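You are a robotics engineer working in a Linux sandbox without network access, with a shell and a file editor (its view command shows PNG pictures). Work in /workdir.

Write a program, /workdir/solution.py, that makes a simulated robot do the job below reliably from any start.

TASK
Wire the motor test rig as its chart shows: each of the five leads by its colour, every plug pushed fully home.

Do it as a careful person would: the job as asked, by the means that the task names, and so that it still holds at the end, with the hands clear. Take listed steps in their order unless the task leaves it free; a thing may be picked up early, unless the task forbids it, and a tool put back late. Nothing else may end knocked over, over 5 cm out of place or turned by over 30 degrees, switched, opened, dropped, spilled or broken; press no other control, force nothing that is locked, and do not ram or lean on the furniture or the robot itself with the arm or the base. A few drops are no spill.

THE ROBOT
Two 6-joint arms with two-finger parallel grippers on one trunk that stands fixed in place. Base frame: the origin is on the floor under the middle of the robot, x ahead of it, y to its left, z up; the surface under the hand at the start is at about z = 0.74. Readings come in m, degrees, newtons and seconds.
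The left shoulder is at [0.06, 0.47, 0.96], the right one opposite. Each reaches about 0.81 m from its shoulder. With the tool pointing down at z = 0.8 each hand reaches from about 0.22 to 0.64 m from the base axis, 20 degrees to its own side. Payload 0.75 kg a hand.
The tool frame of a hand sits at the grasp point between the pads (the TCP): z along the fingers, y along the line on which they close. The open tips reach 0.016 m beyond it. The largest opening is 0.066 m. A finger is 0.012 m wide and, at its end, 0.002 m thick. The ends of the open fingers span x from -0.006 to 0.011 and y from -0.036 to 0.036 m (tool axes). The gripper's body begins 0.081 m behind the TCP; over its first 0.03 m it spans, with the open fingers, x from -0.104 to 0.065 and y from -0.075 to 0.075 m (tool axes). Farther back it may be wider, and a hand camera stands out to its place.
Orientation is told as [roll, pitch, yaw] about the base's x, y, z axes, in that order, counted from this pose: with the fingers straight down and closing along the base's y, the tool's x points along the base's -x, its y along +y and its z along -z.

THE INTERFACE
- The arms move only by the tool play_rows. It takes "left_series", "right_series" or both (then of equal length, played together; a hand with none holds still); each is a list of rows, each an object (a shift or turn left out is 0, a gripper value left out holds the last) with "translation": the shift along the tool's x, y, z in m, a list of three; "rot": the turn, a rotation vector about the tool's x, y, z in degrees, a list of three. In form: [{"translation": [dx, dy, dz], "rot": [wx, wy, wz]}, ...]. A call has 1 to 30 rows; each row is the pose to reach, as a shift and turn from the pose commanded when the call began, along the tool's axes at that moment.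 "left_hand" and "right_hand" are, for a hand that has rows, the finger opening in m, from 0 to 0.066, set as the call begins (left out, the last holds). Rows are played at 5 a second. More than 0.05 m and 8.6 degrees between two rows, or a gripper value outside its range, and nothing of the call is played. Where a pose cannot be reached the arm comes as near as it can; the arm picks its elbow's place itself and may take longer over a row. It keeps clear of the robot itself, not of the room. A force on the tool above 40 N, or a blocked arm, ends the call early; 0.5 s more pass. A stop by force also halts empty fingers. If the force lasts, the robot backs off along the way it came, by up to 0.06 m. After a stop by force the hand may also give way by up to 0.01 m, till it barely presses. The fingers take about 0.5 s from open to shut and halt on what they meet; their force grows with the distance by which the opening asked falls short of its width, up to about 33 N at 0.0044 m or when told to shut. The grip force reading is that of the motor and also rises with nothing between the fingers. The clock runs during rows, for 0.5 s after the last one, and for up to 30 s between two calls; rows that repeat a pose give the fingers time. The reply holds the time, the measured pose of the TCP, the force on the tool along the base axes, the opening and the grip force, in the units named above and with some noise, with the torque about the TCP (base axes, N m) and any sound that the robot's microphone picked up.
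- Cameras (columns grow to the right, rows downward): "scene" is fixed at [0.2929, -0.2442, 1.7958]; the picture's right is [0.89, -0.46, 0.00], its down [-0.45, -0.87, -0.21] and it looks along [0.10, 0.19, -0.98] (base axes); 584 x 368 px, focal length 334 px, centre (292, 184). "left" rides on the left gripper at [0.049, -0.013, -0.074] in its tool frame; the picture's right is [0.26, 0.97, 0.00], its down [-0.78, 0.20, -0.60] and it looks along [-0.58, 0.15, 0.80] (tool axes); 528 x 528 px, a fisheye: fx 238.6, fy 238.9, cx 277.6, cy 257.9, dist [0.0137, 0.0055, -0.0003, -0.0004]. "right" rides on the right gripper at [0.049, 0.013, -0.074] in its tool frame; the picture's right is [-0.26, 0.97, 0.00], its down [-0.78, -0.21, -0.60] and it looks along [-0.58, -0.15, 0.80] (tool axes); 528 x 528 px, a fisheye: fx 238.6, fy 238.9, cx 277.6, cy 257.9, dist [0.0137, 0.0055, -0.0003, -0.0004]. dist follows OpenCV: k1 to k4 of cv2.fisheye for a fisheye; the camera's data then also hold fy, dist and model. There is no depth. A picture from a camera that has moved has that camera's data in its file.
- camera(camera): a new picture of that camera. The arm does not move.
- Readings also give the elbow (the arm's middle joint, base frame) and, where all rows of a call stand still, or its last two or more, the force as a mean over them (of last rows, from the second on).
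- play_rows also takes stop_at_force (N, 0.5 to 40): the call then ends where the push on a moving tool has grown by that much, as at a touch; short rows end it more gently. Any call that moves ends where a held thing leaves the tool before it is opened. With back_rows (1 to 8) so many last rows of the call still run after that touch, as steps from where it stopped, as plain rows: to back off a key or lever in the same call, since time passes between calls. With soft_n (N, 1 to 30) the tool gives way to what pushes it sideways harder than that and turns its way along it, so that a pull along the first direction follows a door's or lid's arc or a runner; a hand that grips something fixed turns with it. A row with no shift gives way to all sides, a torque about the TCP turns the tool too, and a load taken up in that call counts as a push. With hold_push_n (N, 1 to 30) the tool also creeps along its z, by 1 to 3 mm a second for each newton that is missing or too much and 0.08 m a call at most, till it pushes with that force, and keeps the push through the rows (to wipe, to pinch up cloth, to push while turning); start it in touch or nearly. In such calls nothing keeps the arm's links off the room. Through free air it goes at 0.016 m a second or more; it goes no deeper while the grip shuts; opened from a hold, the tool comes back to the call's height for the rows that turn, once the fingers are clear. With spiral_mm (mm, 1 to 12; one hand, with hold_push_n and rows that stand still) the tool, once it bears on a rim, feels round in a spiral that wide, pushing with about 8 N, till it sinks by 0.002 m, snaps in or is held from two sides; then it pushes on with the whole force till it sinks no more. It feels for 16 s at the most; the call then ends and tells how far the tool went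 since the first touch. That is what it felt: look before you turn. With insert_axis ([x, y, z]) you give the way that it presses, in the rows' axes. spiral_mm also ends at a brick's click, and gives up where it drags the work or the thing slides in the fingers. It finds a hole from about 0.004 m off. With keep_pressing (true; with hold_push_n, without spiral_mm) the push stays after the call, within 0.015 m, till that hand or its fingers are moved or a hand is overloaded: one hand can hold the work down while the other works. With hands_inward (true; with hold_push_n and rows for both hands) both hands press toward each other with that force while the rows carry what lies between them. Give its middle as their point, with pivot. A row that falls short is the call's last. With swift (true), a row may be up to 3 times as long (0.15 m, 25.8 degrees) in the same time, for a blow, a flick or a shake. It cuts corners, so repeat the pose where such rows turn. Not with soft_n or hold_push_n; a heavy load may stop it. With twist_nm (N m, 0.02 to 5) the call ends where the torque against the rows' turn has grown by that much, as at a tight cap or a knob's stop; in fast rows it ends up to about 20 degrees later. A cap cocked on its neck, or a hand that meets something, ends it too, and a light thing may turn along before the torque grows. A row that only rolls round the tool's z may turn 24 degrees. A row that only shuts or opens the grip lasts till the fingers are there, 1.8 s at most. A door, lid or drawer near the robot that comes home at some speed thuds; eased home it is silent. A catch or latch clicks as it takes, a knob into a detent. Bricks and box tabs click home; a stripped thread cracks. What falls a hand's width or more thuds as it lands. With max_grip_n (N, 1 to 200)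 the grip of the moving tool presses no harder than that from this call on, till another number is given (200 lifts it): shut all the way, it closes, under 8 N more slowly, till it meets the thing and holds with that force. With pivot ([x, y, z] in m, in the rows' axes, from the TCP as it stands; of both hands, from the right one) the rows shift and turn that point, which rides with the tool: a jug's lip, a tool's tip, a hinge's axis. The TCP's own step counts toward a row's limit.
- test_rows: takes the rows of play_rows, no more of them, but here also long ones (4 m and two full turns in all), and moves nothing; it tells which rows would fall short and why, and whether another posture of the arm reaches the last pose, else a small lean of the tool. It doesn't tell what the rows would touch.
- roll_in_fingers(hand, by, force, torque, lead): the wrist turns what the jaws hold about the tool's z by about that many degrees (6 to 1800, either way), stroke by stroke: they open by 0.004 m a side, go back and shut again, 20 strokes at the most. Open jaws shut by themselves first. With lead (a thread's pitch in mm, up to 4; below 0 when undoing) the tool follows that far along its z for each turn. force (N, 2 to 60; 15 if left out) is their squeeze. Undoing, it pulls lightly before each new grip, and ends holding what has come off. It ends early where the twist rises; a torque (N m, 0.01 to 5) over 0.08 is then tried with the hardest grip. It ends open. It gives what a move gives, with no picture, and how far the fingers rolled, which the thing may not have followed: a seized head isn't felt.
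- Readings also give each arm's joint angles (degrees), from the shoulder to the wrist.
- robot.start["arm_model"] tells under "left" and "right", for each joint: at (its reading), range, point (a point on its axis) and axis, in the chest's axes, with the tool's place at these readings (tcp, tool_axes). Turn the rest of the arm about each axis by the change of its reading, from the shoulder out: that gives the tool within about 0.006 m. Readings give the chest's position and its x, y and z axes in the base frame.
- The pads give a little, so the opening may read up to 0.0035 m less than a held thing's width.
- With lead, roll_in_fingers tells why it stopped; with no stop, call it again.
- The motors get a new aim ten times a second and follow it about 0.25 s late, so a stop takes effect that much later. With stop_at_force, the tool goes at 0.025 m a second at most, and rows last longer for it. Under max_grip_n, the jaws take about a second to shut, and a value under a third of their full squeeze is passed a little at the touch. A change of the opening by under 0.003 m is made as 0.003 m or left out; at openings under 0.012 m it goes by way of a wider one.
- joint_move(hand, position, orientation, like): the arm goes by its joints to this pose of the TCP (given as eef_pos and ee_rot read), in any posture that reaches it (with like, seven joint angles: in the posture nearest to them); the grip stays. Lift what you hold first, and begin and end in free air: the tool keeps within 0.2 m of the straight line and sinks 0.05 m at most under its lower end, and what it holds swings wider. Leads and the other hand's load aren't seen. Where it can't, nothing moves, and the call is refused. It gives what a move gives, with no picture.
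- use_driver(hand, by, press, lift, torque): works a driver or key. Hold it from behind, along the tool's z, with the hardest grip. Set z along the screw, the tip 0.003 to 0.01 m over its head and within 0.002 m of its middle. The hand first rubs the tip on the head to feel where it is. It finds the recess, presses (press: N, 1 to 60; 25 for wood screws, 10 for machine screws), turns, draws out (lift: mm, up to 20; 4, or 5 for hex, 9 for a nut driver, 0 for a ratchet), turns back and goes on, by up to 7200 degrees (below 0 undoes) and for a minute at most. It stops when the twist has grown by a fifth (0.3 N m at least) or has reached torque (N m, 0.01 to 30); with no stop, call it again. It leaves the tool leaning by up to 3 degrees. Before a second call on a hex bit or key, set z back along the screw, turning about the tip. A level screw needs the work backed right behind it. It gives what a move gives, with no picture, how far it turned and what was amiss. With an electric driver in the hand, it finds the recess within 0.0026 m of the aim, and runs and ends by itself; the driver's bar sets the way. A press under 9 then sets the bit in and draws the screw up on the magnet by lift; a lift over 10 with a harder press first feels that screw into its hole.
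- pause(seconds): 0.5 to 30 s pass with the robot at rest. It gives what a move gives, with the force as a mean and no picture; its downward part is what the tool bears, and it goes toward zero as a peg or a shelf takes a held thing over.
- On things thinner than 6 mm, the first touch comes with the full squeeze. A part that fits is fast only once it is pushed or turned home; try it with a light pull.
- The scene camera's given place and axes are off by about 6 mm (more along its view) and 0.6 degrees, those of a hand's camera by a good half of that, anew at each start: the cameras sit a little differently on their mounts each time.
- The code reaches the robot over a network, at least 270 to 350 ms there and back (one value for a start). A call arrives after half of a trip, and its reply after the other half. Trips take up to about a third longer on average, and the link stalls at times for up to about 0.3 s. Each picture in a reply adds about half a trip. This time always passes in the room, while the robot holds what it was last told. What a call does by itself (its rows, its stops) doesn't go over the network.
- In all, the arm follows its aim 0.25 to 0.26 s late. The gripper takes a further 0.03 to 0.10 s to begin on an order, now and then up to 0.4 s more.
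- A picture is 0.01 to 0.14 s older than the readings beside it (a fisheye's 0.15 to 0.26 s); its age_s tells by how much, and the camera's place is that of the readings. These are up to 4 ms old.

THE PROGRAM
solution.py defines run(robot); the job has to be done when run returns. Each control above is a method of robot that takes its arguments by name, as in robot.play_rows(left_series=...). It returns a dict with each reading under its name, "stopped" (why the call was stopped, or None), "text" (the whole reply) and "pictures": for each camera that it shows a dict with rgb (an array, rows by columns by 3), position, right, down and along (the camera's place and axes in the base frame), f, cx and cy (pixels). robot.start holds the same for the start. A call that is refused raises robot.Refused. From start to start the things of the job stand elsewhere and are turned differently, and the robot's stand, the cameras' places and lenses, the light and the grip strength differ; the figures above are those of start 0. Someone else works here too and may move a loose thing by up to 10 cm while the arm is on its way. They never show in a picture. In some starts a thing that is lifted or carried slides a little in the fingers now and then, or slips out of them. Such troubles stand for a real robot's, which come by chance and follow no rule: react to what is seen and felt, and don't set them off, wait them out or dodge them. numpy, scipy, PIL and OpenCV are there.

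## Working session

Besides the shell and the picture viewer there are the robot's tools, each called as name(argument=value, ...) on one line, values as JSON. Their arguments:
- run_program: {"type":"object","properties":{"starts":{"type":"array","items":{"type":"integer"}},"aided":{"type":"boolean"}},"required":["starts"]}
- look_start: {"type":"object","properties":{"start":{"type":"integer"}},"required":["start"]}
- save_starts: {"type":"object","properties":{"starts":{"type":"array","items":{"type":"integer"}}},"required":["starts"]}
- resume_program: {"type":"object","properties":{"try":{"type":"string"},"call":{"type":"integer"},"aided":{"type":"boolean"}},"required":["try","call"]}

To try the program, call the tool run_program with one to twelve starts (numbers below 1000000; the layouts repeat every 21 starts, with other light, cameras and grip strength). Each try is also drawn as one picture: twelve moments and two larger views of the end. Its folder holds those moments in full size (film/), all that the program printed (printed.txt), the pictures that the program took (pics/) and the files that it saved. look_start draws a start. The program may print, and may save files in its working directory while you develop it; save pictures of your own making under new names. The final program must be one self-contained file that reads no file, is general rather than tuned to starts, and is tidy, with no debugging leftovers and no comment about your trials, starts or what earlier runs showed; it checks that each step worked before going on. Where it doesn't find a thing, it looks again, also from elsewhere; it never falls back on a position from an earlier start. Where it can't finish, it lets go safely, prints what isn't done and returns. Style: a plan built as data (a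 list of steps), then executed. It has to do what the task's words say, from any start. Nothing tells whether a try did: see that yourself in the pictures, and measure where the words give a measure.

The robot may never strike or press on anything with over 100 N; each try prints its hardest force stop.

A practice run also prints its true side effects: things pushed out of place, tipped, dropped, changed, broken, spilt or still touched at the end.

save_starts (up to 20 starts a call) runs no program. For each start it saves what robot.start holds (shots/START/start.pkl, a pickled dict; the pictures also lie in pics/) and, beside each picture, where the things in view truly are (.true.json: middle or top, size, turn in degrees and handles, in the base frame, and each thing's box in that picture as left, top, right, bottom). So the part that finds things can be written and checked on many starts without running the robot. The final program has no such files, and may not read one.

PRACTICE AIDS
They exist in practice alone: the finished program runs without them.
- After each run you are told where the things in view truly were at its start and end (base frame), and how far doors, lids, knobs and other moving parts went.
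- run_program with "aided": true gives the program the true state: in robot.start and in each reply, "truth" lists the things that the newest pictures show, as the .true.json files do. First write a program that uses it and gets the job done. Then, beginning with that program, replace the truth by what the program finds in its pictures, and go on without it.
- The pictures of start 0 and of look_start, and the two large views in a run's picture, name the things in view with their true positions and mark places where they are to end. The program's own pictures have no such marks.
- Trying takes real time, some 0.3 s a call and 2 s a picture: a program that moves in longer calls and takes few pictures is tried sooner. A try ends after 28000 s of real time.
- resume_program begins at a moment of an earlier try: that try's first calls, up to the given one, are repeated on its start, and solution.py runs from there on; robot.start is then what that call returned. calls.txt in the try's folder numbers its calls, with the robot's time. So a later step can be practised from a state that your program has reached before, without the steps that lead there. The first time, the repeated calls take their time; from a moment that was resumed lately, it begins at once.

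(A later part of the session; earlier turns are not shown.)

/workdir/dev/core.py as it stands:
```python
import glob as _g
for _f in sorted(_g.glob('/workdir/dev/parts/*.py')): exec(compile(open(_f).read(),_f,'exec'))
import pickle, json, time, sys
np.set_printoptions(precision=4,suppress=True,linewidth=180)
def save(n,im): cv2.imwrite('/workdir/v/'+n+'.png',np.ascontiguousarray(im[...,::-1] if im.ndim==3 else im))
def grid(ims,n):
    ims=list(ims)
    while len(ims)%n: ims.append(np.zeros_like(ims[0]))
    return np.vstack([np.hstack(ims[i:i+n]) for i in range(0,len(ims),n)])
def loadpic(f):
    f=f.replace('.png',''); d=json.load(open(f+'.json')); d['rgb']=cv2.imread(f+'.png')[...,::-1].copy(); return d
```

run_program(starts=[420,421,422,423,424,425,426,427,428,429,430,431])

```text
start 420: the program ran to its end; ended at 531 s after 280 calls; force stops 0; side effects: none; picture: runs/020_start420/film.png
truly, at the start (base frame, m): red test lead middle [0.371, 0.125, 0.742]; red test plug middle [0.494, 0.167, 0.746], turned 89.0 degrees; red test plug middle [0.492, 0.079, 0.746], turned 89.0 degrees; yellow test lead middle [0.277, -0.172, 0.743]; yellow test plug middle [0.39, -0.125, 0.746], turned 87.0 degrees; yellow test plug middle [0.406, -0.212, 0.746], turned 92.0 degrees; black test lead middle [0.333, 0.279, 0.742]; black test plug middle [0.461, 0.262, 0.746], turned 63.0 degrees; black test plug middle [0.421, 0.184, 0.746], turned 63.0 degrees; blue test lead middle [0.266, -0.186, 0.744]; blue test plug middle [0.395, -0.177, 0.746], turned 77.0 degrees; blue test plug middle [0.371, -0.261, 0.746], turned 77.0 degrees; purple test lead middle [0.365, -0.097, 0.742]; purple test plug middle [0.492, -0.059, 0.746], turned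 88.0 degrees; purple test plug middle [0.482, -0.146, 0.746], turned 86.0 degrees
truly, at the end (base frame, m): red test lead middle [0.411, 0.138, 0.764]; red test plug middle [0.529, 0.179, 0.788], turned 90.0 degrees; red test plug middle [0.529, 0.112, 0.788], turned 90.0 degrees; yellow test lead middle [0.421, -0.069, 0.768]; yellow test plug middle [0.529, 0.024, 0.788], turned 91.0 degrees; yellow test plug middle [0.529, -0.085, 0.788], turned 91.0 degrees; black test lead middle [0.427, 0.093, 0.77]; black test plug middle [0.529, 0.227, 0.788], turned 90.0 degrees; black test plug middle [0.529, -0.041, 0.788], turned 90.0 degrees; blue test lead middle [0.412, -0.191, 0.763]; blue test plug middle [0.529, -0.129, 0.788], turned 90.0 degrees; blue test plug middle [0.529, -0.239, 0.788], turned 90.0 degrees; purple test lead middle [0.416, -0.203, 0.765]; purple test plug middle [0.529, -0.173, 0.788], turned 90.0 degrees; purple test plug middle [0.529, -0.285, 0.788], turned 90.0 degrees
All ten plugs are home.

start 421: the program ran to its end; ended at 599 s after 304 calls; force stops 0; side effects: none; picture: runs/020_start421/film.png
truly, at the start (base frame, m): red test lead middle [0.3, 0.11, 0.744]; red test plug middle [0.432, 0.098, 0.746], turned 66.0 degrees; red test plug middle [0.384, 0.012, 0.746], turned 65.0 degrees; yellow test lead middle [0.304, -0.088, 0.742]; yellow test plug middle [0.432, -0.063, 0.746], turned 81.0 degrees; yellow test plug middle [0.418, -0.15, 0.746], turned 81.0 degrees; black test lead middle [0.366, 0.146, 0.743]; black test plug middle [0.451, 0.244, 0.746], turned 119.0 degrees; black test plug middle [0.494, 0.167, 0.746], turned 119.0 degrees; blue test lead middle [0.287, -0.263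, 0.742]; blue test plug middle [0.409, -0.22, 0.746], turned 90.0 degrees; blue test plug middle [0.408, -0.308, 0.746], turned 90.0 degrees; purple test lead middle [0.33, 0.015, 0.742]; purple test plug middle [0.452, 0.059, 0.746], turned 90.0 degrees; purple test plug middle [0.452, -0.029, 0.746], turned 90.0 degrees
truly, at the end (base frame, m): red test lead middle [0.41, 0.196, 0.763]; red test plug middle [0.529, 0.229, 0.788], turned 90.0 degrees; red test plug middle [0.528, 0.162, 0.788], turned 89.0 degrees; yellow test lead middle [0.443, -0.043, 0.772]; yellow test plug middle [0.529, 0.074, 0.788], turned 91.0 degrees; yellow test plug middle [0.529, -0.035, 0.788], turned 90.0 degrees; black test lead middle [0.428, 0.144, 0.767]; black test plug middle [0.529, 0.277, 0.788], turned 90.0 degrees; black test plug middle [0.529, 0.009, 0.788], turned 90.0 degrees; blue test lead middle [0.411, -0.132, 0.761]; blue test plug middle [0.529, -0.079, 0.788], turned 90.0 degrees; blue test plug middle [0.529, -0.189, 0.788], turned 90.0 degrees; purple test lead middle [0.432, -0.126, 0.771]; purple test plug middle [0.529, -0.123, 0.788], turned 90.0 degrees; purple test plug middle [0.529, -0.235, 0.788], turned 89.0 degrees
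All ten plugs are home.

start 422: the program ran to its end; ended at 535 s after 280 calls; force stops 0; side effects: none; picture: runs/020_start422/film.png
truly, at the start (base frame, m): red test lead middle [0.373, 0.167, 0.742]; red test plug middle [0.496, 0.209, 0.746], turned 89.0 degrees; red test plug middle [0.494, 0.121, 0.746], turned 89.0 degrees; yellow test lead middle [0.294, -0.106, 0.742]; yellow test plug middle [0.424, -0.1, 0.746], turned 73.0 degrees; yellow test plug middle [0.398, -0.184, 0.746], turned 73.0 degrees; black test lead middle [0.342, 0.316, 0.742]; black test plug middle [0.444, 0.395, 0.746], turned 108.0 degrees; black test plug middle [0.471, 0.312, 0.746], turned 108.0 degrees; blue test lead middle [0.298, -0.241, 0.742]; blue test plug middle [0.427, -0.256, 0.746], turned 63.0 degrees; blue test plug middle [0.388, -0.335, 0.746], turned 63.0 degrees; purple test lead middle [0.285, 0.018, 0.742]; purple test plug middle [0.41, 0.051, 0.746], turned 85.0 degrees; purple test plug middle [0.402, -0.037, 0.746], turned 85.0 degrees
truly, at the end (base frame, m): red test lead middle [0.41, 0.193, 0.764]; red test plug middle [0.529, 0.229, 0.788], turned 90.0 degrees; red test plug middle [0.529, 0.162, 0.788], turned 90.0 degrees; yellow test lead middle [0.433, -0.032, 0.771]; yellow test plug middle [0.529, 0.074, 0.788], turned 90.0 degrees; yellow test plug middle [0.529, -0.035, 0.788], turned 90.0 degrees; black test lead middle [0.428, 0.143, 0.765]; black test plug middle [0.529, 0.277, 0.788], turned 90.0 degrees; black test plug middle [0.528, 0.009, 0.788], turned 89.0 degrees; blue test lead middle [0.411, -0.131, 0.762]; blue test plug middle [0.529, -0.079, 0.788], turned 90.0 degrees; blue test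 plug middle [0.529, -0.189, 0.788], turned 90.0 degrees; purple test lead middle [0.411, -0.169, 0.766]; purple test plug middle [0.529, -0.123, 0.788], turned 90.0 degrees
All ten plugs are home.

start 423: the program ran to its end; ended at 612 s after 302 calls; force stops 0; side effects: none; picture: runs/020_start423/film.png
truly, at the start (base frame, m): red test lead middle [0.307, 0.1, 0.743]; red test plug middle [0.378, 0.206, 0.746], turned 125.0 degrees; red test plug middle [0.432, 0.137, 0.747], turned 124.0 degrees; yellow test lead middle [0.339, -0.145, 0.742]; yellow test plug middle [0.456, -0.089, 0.746], turned 96.0 degrees; yellow test plug middle [0.465, -0.176, 0.746], turned 95.0 degrees; black test lead middle [0.278, 0.306, 0.742]; black test plug middle [0.398, 0.355, 0.746], turned 92.0 degrees; black test plug middle [0.401, 0.267, 0.746], turned 92.0 degrees; blue test lead middle [0.354, -0.208, 0.745]; blue test plug middle [0.474, -0.25, 0.746], turned 53.0 degrees; blue test plug middle [0.424, -0.319, 0.746], turned 50.0 degrees; purple test lead middle [0.32, 0.076, 0.745]; purple test plug middle [0.449, 0.084, 0.746], turned 77.0 degrees; purple test plug middle [0.426, 0.0, 0.746], turned 71.0 degrees
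truly, at the end (base frame, m): red test lead middle [0.415, 0.175, 0.76]; red test plug middle [0.529, 0.229, 0.788], turned 90.0 degrees; red test plug middle [0.529, 0.162, 0.788], turned 91.0 degrees; yellow test lead middle [0.47, -0.045, 0.781]; yellow test plug middle [0.529, 0.074, 0.788], turned 91.0 degrees; yellow test plug middle [0.529, -0.035, 0.788], turned 90.0 degrees; black test lead middle [0.427, 0.143, 0.768]; black test plug middle [0.529, 0.277, 0.788], turned 91.0 degrees; black test plug middle [0.529, 0.009, 0.788], turned 90.0 degrees; blue test lead middle [0.411, -0.131, 0.762]; blue test plug middle [0.529, -0.079, 0.788], turned 90.0 degrees; blue test plug middle [0.529, -0.189, 0.788], turned 90.0 degrees; purple test lead middle [0.412, -0.179, 0.762]; purple test plug middle [0.529, -0.123, 0.788], turned 90.0 degrees; purple test plug middle [0.529, -0.235, 0.788], turned 90.0 degrees
All ten plugs are home.

start 424: the program ran to its end; ended at 589 s after 300 calls; force stops 0; side effects: none; picture: runs/020_start424/film.png
truly, at the start (base frame, m): red test lead middle [0.35, 0.182, 0.742]; red test plug middle [0.478, 0.202, 0.746], turned 79.0 degrees; red test plug middle [0.461, 0.116, 0.746], turned 79.0 degrees; yellow test lead middle [0.287, -0.166, 0.743]; yellow test plug middle [0.399, -0.098, 0.746], turned 104.0 degrees; yellow test plug middle [0.414, -0.184, 0.746], turned 101.0 degrees; black test lead middle [0.355, 0.367, 0.742]; black test plug middle [0.483, 0.389, 0.746], turned 80.0 degrees; black test plug middle [0.468, 0.303, 0.746], turned 80.0 degrees; blue test lead middle [0.333, -0.249, 0.743]; blue test plug middle [0.46, -0.231, 0.746], turned 77.0 degrees; blue test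 plug middle [0.444, -0.319, 0.746], turned 78.0 degrees; purple test lead middle [0.364, 0.015, 0.742]; purple test plug middle [0.478, 0.078, 0.746], turned 99.0 degrees; purple test plug middle [0.492, -0.009, 0.746], turned 99.0 degrees
truly, at the end (base frame, m): red test lead middle [0.41, 0.199, 0.763]; red test plug middle [0.529, 0.229, 0.788], turned 90.0 degrees; red test plug middle [0.529, 0.162, 0.788], turned 90.0 degrees; yellow test lead middle [0.442, -0.032, 0.769]; yellow test plug middle [0.529, 0.074, 0.788], turned 91.0 degrees; yellow test plug middle [0.529, -0.035, 0.788], turned 91.0 degrees; black test lead middle [0.427, 0.144, 0.77]; black test plug middle [0.529, 0.277, 0.788], turned 90.0 degrees; black test plug middle [0.529, 0.009, 0.788], turned 90.0 degrees; blue test lead middle [0.413, -0.132, 0.759]; blue test plug middle [0.529, -0.079, 0.788], turned 90.0 degrees; blue test plug middle [0.529, -0.189, 0.788], turned 90.0 degrees; purple test lead middle [0.417, -0.153, 0.768]; purple test plug middle [0.529, -0.123, 0.788], turned 90.0 degrees; purple test plug middle [0.529, -0.235, 0.788], turned 90.0 degrees
All ten plugs are home.

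start 425: the program ran to its end; ended at 639 s after 323 calls; force stops 0; side effects: none; picture: runs/020_start425/film.png
truly, at the start (base frame, m): red test lead middle [0.313, 0.021, 0.743]; red test plug middle [0.438, 0.052, 0.746], turned 84.0 degrees; red test plug middle [0.429, -0.036, 0.746], turned 84.0 degrees; yellow test lead middle [0.362, -0.189, 0.742]; yellow test plug middle [0.48, -0.134, 0.746], turned 95.0 degrees; yellow test plug middle [0.488, -0.222, 0.746], turned 95.0 degrees; black test lead middle [0.279, 0.232, 0.742]; black test plug middle [0.405, 0.201, 0.746], turned 56.0 degrees; black test plug middle [0.356, 0.128, 0.746], turned 56.0 degrees; blue test lead middle [0.366, -0.391, 0.742]; blue test plug middle [0.434, -0.281, 0.746], turned 128.0 degrees; blue test plug middle [0.489, -0.35, 0.746], turned 128.0 degrees; purple test lead middle [0.321, -0.068, 0.742]; purple test plug middle [0.431, 0.004, 0.746], turned 101.0 degrees; purple test plug middle [0.449, -0.082, 0.746], turned 101.0 degrees
truly, at the end (base frame, m): red test lead middle [0.409, 0.142, 0.764]; red test plug middle [0.529, 0.179, 0.788], turned 90.0 degrees; red test plug middle [0.529, 0.112, 0.788], turned 90.0 degrees; yellow test lead middle [0.418, -0.063, 0.764]; yellow test plug middle [0.529, 0.024, 0.788], turned 91.0 degrees; yellow test plug middle [0.529, -0.085, 0.788], turned 91.0 degrees; black test lead middle [0.426, 0.094, 0.77]; black test plug middle [0.529, 0.227, 0.788], turned 90.0 degrees; black test plug middle [0.528, -0.04, 0.788], turned 89.0 degrees; blue test lead middle [0.412, -0.193, 0.762]; blue test plug middle [0.529, -0.129, 0.788], turned 90.0 degrees; blue test plug middle [0.529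, -0.239, 0.788], turned 90.0 degrees; purple test lead middle [0.433, -0.238, 0.774]; purple test plug middle [0.529, -0.173, 0.788], turned 92.0 degrees; purple test plug middle [0.529, -0.285, 0.788], turned 90.0 degrees
wire red: no snap was heard, so the plug needs a closer look
All ten plugs are home.

start 426: the program ran to its end; ended at 750 s after 399 calls; force stops 2, the hardest at 40 N; side effects: none; picture: runs/020_start426/film.png
truly, at the start (base frame, m): red test lead middle [0.309, 0.108, 0.742]; red test plug middle [0.415, 0.182, 0.746], turned 105.0 degrees; red test plug middle [0.438, 0.097, 0.746], turned 105.0 degrees; yellow test lead middle [0.274, -0.121, 0.742]; yellow test plug middle [0.388, -0.059, 0.746], turned 99.0 degrees; yellow test plug middle [0.401, -0.147, 0.746], turned 98.0 degrees; black test lead middle [0.342, 0.299, 0.742]; black test plug middle [0.46, 0.352, 0.746], turned 94.0 degrees; black test plug middle [0.467, 0.264, 0.746], turned 94.0 degrees; blue test lead middle [0.288, -0.233, 0.742]; blue test plug middle [0.409, -0.189, 0.746], turned 90.0 degrees; blue test plug middle [0.41, -0.277, 0.746], turned 90.0 degrees; purple test lead middle [0.337, -0.071, 0.743]; purple test plug middle [0.444, 0.002, 0.746], turned 104.0 degrees; purple test plug middle [0.465, -0.083, 0.746], turned 104.0 degrees
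truly, at the end (base frame, m): red test lead middle [0.41, 0.193, 0.764]; red test plug middle [0.529, 0.229, 0.788], turned 90.0 degrees; red test plug middle [0.529, 0.162, 0.788], turned 90.0 degrees; yellow test lead middle [0.434, -0.031, 0.766]; yellow test plug middle [0.529, 0.074, 0.788], turned 90.0 degrees; yellow test plug middle [0.529, -0.035, 0.788], turned 91.0 degrees; black test lead middle [0.428, 0.143, 0.764]; black test plug middle [0.529, 0.277, 0.788], turned 90.0 degrees; black test plug middle [0.528, 0.009, 0.788], turned 90.0 degrees; blue test lead middle [0.413, -0.15, 0.759]; blue test plug middle [0.529, -0.079, 0.788], turned 90.0 degrees; blue test plug middle [0.528, -0.189, 0.788], turned 90.0 degrees; purple test lead middle [0.433, -0.138, 0.767]; purple test plug middle [0.529, -0.123, 0.788], turned -8.0 degrees; purple test plug middle [0.529, -0.235, 0.788], turned -90.0 degrees
the push into MOTOR B ended early: stopped in row 4 (right hand): the force on the tool passed its limit at 40 N (the readings are from after the stop); the commanded pose is now the measured one
wire purple: no snap was heard, so the plug needs a closer look
wire purple: no snap was heard, so the plug needs a closer look
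the push into MOTOR B ended early: stopped in row 4 (right hand): the force on the tool passed its limit at 40 N (the readings are from after the stop); the commanded pose is now the measured one
wire purple: no snap was heard, so the plug needs a closer look
All ten plugs are home.

start 427: the program ran to its end; ended at 611 s after 326 calls; force stops 0; side effects: none; picture: runs/020_start427/film.png
truly, at the start (base frame, m): red test lead middle [0.262, 0.085, 0.742]; red test plug middle [0.382, 0.132, 0.746], turned 91.0 degrees; red test plug middle [0.384, 0.044, 0.746], turned 91.0 degrees; yellow test lead middle [0.354, -0.162, 0.742]; yellow test plug middle [0.478, -0.123, 0.746], turned 88.0 degrees; yellow test plug middle [0.474, -0.211, 0.746], turned 88.0 degrees; black test lead middle [0.348, 0.197, 0.742]; black test plug middle [0.469, 0.213, 0.746], turned 85.0 degrees; black test plug middle [0.462, 0.126, 0.746], turned 85.0 degrees; blue test lead middle [0.359, -0.294, 0.742]; blue test plug middle [0.489, -0.283, 0.746], turned 75.0 degrees; blue test plug middle [0.465, -0.368, 0.746], turned 75.0 degrees; purple test lead middle [0.31, -0.109, 0.744]; purple test plug middle [0.438, -0.086, 0.746], turned 80.0 degrees; purple test plug middle [0.422, -0.173, 0.746], turned 80.0 degrees
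truly, at the end (base frame, m): red test lead middle [0.41, 0.141, 0.764]; red test plug middle [0.529, 0.179, 0.788], turned 90.0 degrees; red test plug middle [0.529, 0.112, 0.788], turned 90.0 degrees; yellow test lead middle [0.437, -0.088, 0.77]; yellow test plug middle [0.529, 0.024, 0.788], turned 91.0 degrees; yellow test plug middle [0.529, -0.085, 0.788], turned 90.0 degrees; black test lead middle [0.427, 0.1, 0.769]; black test plug middle [0.529, 0.227, 0.788], turned 90.0 degrees; black test plug middle [0.528, -0.041, 0.788], turned 90.0 degrees; blue test lead middle [0.412, -0.184, 0.76]; blue test plug middle [0.529, -0.129, 0.788], turned 90.0 degrees; blue test plug middle [0.529, -0.239, 0.788], turned 90.0 degrees; purple test lead middle [0.435, -0.174, 0.769]; purple test plug middle [0.529, -0.173, 0.788], turned 90.0 degrees; purple test plug middle [0.529, -0.285, 0.788], turned 90.0 degrees
wire blue: no snap was heard, so the plug needs a closer look
All ten plugs are home.

start 428: the program ran to its end; ended at 550 s after 283 calls; force stops 0; side effects: none; picture: runs/020_start428/film.png
truly, at the start (base frame, m): red test lead middle [0.357, 0.098, 0.743]; red test plug middle [0.486, 0.106, 0.746], turned 73.0 degrees; red test plug middle [0.459, 0.02, 0.746], turned 77.0 degrees; yellow test lead middle [0.334, -0.096, 0.745]; yellow test plug middle [0.471, -0.095, 0.746], turned 73.0 degrees; yellow test plug middle [0.428, -0.176, 0.746], turned 74.0 degrees; black test lead middle [0.304, 0.215, 0.742]; black test plug middle [0.433, 0.227, 0.746], turned 76.0 degrees; black test plug middle [0.411, 0.142, 0.746], turned 76.0 degrees; blue test lead middle [0.275, -0.164, 0.742]; blue test plug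 middle [0.401, -0.127, 0.746], turned 84.0 degrees; blue test plug middle [0.392, -0.215, 0.746], turned 84.0 degrees; purple test lead middle [0.343, 0.004, 0.742]; purple test plug middle [0.457, 0.062, 0.746], turned 92.0 degrees; purple test plug middle [0.47, -0.026, 0.746], turned 96.0 degrees
truly, at the end (base frame, m): red test lead middle [0.411, 0.194, 0.763]; red test plug middle [0.529, 0.229, 0.788], turned 90.0 degrees; red test plug middle [0.529, 0.162, 0.788], turned 90.0 degrees; yellow test lead middle [0.436, -0.039, 0.767]; yellow test plug middle [0.529, 0.074, 0.788], turned 91.0 degrees; yellow test plug middle [0.529, -0.035, 0.788], turned 91.0 degrees; black test lead middle [0.428, 0.144, 0.765]; black test plug middle [0.528, 0.277, 0.788], turned 90.0 degrees; black test plug middle [0.529, 0.009, 0.788], turned 90.0 degrees; blue test lead middle [0.412, -0.139, 0.761]; blue test plug middle [0.529, -0.079, 0.788], turned 90.0 degrees; blue test plug middle [0.529, -0.189, 0.788], turned 90.0 degrees; purple test lead middle [0.432, -0.125, 0.772]; purple test plug middle [0.529, -0.123, 0.788], turned 90.0 degrees; purple test plug middle [0.529, -0.235, 0.788], turned 89.0 degrees
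All ten plugs are home.

start 429: the program ran to its end; ended at 641 s after 350 calls; force stops 0; side effects: none; picture: runs/020_start429/film.png
truly, at the start (base frame, m): red test lead middle [0.32, 0.116, 0.742]; red test plug middle [0.427, 0.19, 0.746], turned 105.0 degrees; red test plug middle [0.449, 0.104, 0.746], turned 105.0 degrees; yellow test lead middle [0.294, -0.159, 0.742]; yellow test plug middle [0.413, -0.104, 0.746], turned 94.0 degrees; yellow test plug middle [0.416, -0.192, 0.746], turned 91.0 degrees; black test lead middle [0.342, 0.302, 0.742]; black test plug middle [0.454, 0.367, 0.746], turned 100.0 degrees; black test plug middle [0.469, 0.28, 0.746], turned 100.0 degrees; blue test lead middle [0.373, -0.312, 0.742]; blue test plug middle [0.492, -0.262, 0.746], turned 93.0 degrees; blue test plug middle [0.497, -0.349, 0.746], turned 93.0 degrees; purple test lead middle [0.301, -0.08, 0.744]; purple test plug middle [0.431, -0.061, 0.746], turned 77.0 degrees; purple test plug middle [0.41, -0.148, 0.746], turned 80.0 degrees
truly, at the end (base frame, m): red test lead middle [0.411, 0.19, 0.764]; red test plug middle [0.529, 0.229, 0.788], turned 90.0 degrees; red test plug middle [0.529, 0.162, 0.788], turned 90.0 degrees; yellow test lead middle [0.444, -0.04, 0.772]; yellow test plug middle [0.529, 0.074, 0.788], turned 91.0 degrees; yellow test plug middle [0.529, -0.035, 0.788], turned 91.0 degrees; black test lead middle [0.427, 0.143, 0.771]; black test plug middle [0.529, 0.277, 0.788], turned 90.0 degrees; black test plug middle [0.529, 0.009, 0.788], turned 90.0 degrees; blue test lead middle [0.419, -0.165, 0.766]; blue test plug middle [0.529, -0.079, 0.788], turned 91.0 degrees; blue test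 plug middle [0.529, -0.189, 0.788], turned 90.0 degrees; purple test lead middle [0.432, -0.141, 0.769]; purple test plug middle [0.529, -0.123, 0.788], turned -90.0 degrees; purple test plug middle [0.529, -0.235, 0.788], turned -90.0 degrees
wire red: the pin doesn't find the hole
All ten plugs are home.

start 430: the program ran to its end; ended at 677 s after 351 calls; force stops 0; side effects: none; picture: runs/020_start430/film.png
truly, at the start (base frame, m): red test lead middle [0.333, -0.043, 0.742]; red test plug middle [0.451, 0.011, 0.746], turned 94.0 degrees; red test plug middle [0.458, -0.077, 0.746], turned 94.0 degrees; yellow test lead middle [0.343, -0.198, 0.743]; yellow test plug middle [0.464, -0.176, 0.746], turned 78.0 degrees; yellow test plug middle [0.462, -0.262, 0.746], turned 81.0 degrees; black test lead middle [0.352, 0.16, 0.742]; black test plug middle [0.473, 0.207, 0.746], turned 91.0 degrees; black test plug middle [0.475, 0.119, 0.746], turned 91.0 degrees; blue test lead middle [0.296, -0.378, 0.742]; blue test plug middle [0.415, -0.327, 0.746], turned 93.0 degrees; blue test plug middle [0.42, -0.415, 0.746], turned 93.0 degrees; purple test lead middle [0.309, -0.196, 0.745]; purple test plug middle [0.41, -0.122, 0.746], turned 106.0 degrees; purple test plug middle [0.442, -0.204, 0.746], turned 101.0 degrees
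truly, at the end (base frame, m): red test lead middle [0.411, 0.092, 0.762]; red test plug middle [0.529, 0.129, 0.788], turned 90.0 degrees; red test plug middle [0.529, 0.062, 0.788], turned 90.0 degrees; yellow test lead middle [0.412, -0.098, 0.765]; yellow test plug middle [0.529, -0.026, 0.788], turned 91.0 degrees; yellow test plug middle [0.529, -0.135, 0.788], turned 90.0 degrees; black test lead middle [0.427, 0.046, 0.768]; black test plug middle [0.529, 0.177, 0.788], turned 90.0 degrees; black test plug middle [0.528, -0.091, 0.788], turned 90.0 degrees; blue test lead middle [0.414, -0.232, 0.76]; blue test plug middle [0.529, -0.179, 0.788], turned 90.0 degrees; blue test plug middle [0.529, -0.289, 0.788], turned 90.0 degrees; purple test lead middle [0.411, -0.283, 0.763]; purple test plug middle [0.529, -0.223, 0.788], turned 90.0 degrees; purple test plug middle [0.529, -0.335, 0.788], turned 90.0 degrees
All ten plugs are home.

start 431: the program ran to its end; ended at 550 s after 280 calls; force stops 0; side effects: none; picture: runs/020_start431/film.png
truly, at the start (base frame, m): red test lead middle [0.256, 0.071, 0.742]; red test plug middle [0.364, 0.141, 0.746], turned 95.0 degrees; red test plug middle [0.385, 0.054, 0.746], turned 102.0 degrees; yellow test lead middle [0.259, -0.13, 0.742]; yellow test plug middle [0.348, -0.036, 0.746], turned 116.0 degrees; yellow test plug middle [0.387, -0.115, 0.746], turned 116.0 degrees; black test lead middle [0.286, 0.212, 0.742]; black test plug middle [0.367, 0.315, 0.746], turned 121.0 degrees; black test plug middle [0.412, 0.239, 0.746], turned 121.0 degrees; blue test lead middle [0.264, -0.251, 0.742]; blue test plug middle [0.387, -0.213, 0.746], turned 88.0 degrees;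 blue test plug middle [0.383, -0.3, 0.746], turned 88.0 degrees; purple test lead middle [0.268, 0.14, 0.745]; purple test plug middle [0.392, 0.179, 0.746], turned 89.0 degrees; purple test plug middle [0.387, 0.092, 0.746], turned 85.0 degrees
truly, at the end (base frame, m): red test lead middle [0.361, 0.239, 0.764]; red test plug middle [0.479, 0.279, 0.788], turned 90.0 degrees; red test plug middle [0.479, 0.212, 0.788], turned 90.0 degrees; yellow test lead middle [0.362, 0.061, 0.762]; yellow test plug middle [0.479, 0.124, 0.788], turned 90.0 degrees; yellow test plug middle [0.479, 0.015, 0.788], turned 90.0 degrees; black test lead middle [0.377, 0.194, 0.769]; black test plug middle [0.479, 0.327, 0.788], turned 90.0 degrees; black test plug middle [0.479, 0.059, 0.788], turned 90.0 degrees; blue test lead middle [0.36, -0.081, 0.765]; blue test plug middle [0.479, -0.029, 0.788], turned 90.0 degrees; blue test plug middle [0.479, -0.139, 0.788], turned 90.0 degrees; purple test lead middle [0.383, -0.078, 0.768]; purple test plug middle [0.478, -0.073, 0.788], turned 90.0 degrees; purple test plug middle [0.479, -0.185, 0.788], turned 90.0 degrees
All ten plugs are home.
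```

```bash
cd /workdir/runs; ls 020_start422/pics | tail -12 | tr '\n' ' '; echo; grep -n -i -E "stop|snap" 020_start426/calls.txt | cut -c1-200 | head -30; sed -n 1,3p 020_start426/calls.txt | cut -c1-300; ls 020_start422/film
```

```text
300_left.json 300_left.png 311_left.json 311_left.png 313_left.json 313_left.png 316_left.json 316_left.png 319_right.json 319_right.png 321_right.json 321_right.png 
1 1.9 s joint_move
2 3.8 s joint_move
3 8.4 s play_rows
00_0s.png
01_35s.png
02_65s.png
03_89s.png
04_115s.png
05_146s.png
06_174s.png
07_221s.png
08_281s.png
09_351s.png
10_439s.png
11_535s.png
```

```bash
cd /workdir/dev; ls ../runs/020_start426/pics/*.png | sed 's/.*\///; s/.png//' | tr '\n' ' '; echo; ls ../runs/020_start422/pics/*.png | sed 's/.*\///; s/.png//' | tail -25 | tr '\n' ' '; cat > sp.py <<'E'
from core import *
import glob
# usage: sp.py run:n ... : the program's own pictures, upright
ims=[]
for a in sys.argv[1:]:
    run,n=a.split(':'); f=glob.glob(f'/workdir/runs/{run}/pics/{int(n):03d}_[lr]*.png')[0]
    im=(255*(cv2.imread(f)[...,::-1]/200).clip(0,1)**0.7).astype(np.uint8)[::-1,::-1][168:,24:504].copy(); cv2.putText(im,run[9:]+':'+n,(5,20),0,0.7,(255,255,0),2); ims.append(im)
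save('a',grid(ims,3 if len(ims)>4 else 2))
E
```

```text
000_left 000_right 000_scene 005_left 007_left 010_left 012_left 015_left 019_right 021_right 024_right 026_right 029_right 033_left 036_left 044_left 047_left 061_left 063_left 066_left 069_left 077_left 079_left 091_left 094_left 097_left 103_left 106_left 118_left 123_right 125_right 129_right 134_right 137_right 149_right 151_right 155_right 161_right 164_right 176_right 178_right 181_right 184_right 190_right 193_right 213_right 215_right 218_right 225_right 227_right 240_right 244_right 246_right 249_right 251_right 254_right 260_right 262_right 276_right 278_right 280_right 282_right 284_right 287_right 289_right 291_right 293_right 295_right 297_right 305_right 307_right 311_right 317_right 319_right 332_right 336_right 338_right 340_right 342_right 348_right 359_right 362_right 365_right 371_right 373_right 385_right 388_left 391_left 397_left 400_left 410_left 412_left 414_left 417_left 424_left 426_left 437_left 439_left 441_left 445_right 447_right 
207_right 213_right 215_right 227_right 229_right 231_right 235_right 241_right 243_right 256_right 260_left 263_left 269_left 272_left 283_left 286_left 288_left 291_left 297_left 300_left 311_left 313_left 316_left 319_right 321_right 
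```

```bash
cd /workdir/dev; python sp.py 020_start422:256 020_start422:321 020_start426:276 020_start426:278 020_start426:280 020_start426:291 020_start426:332 020_start426:359 020_start426:447
```

```text
(no output)
```

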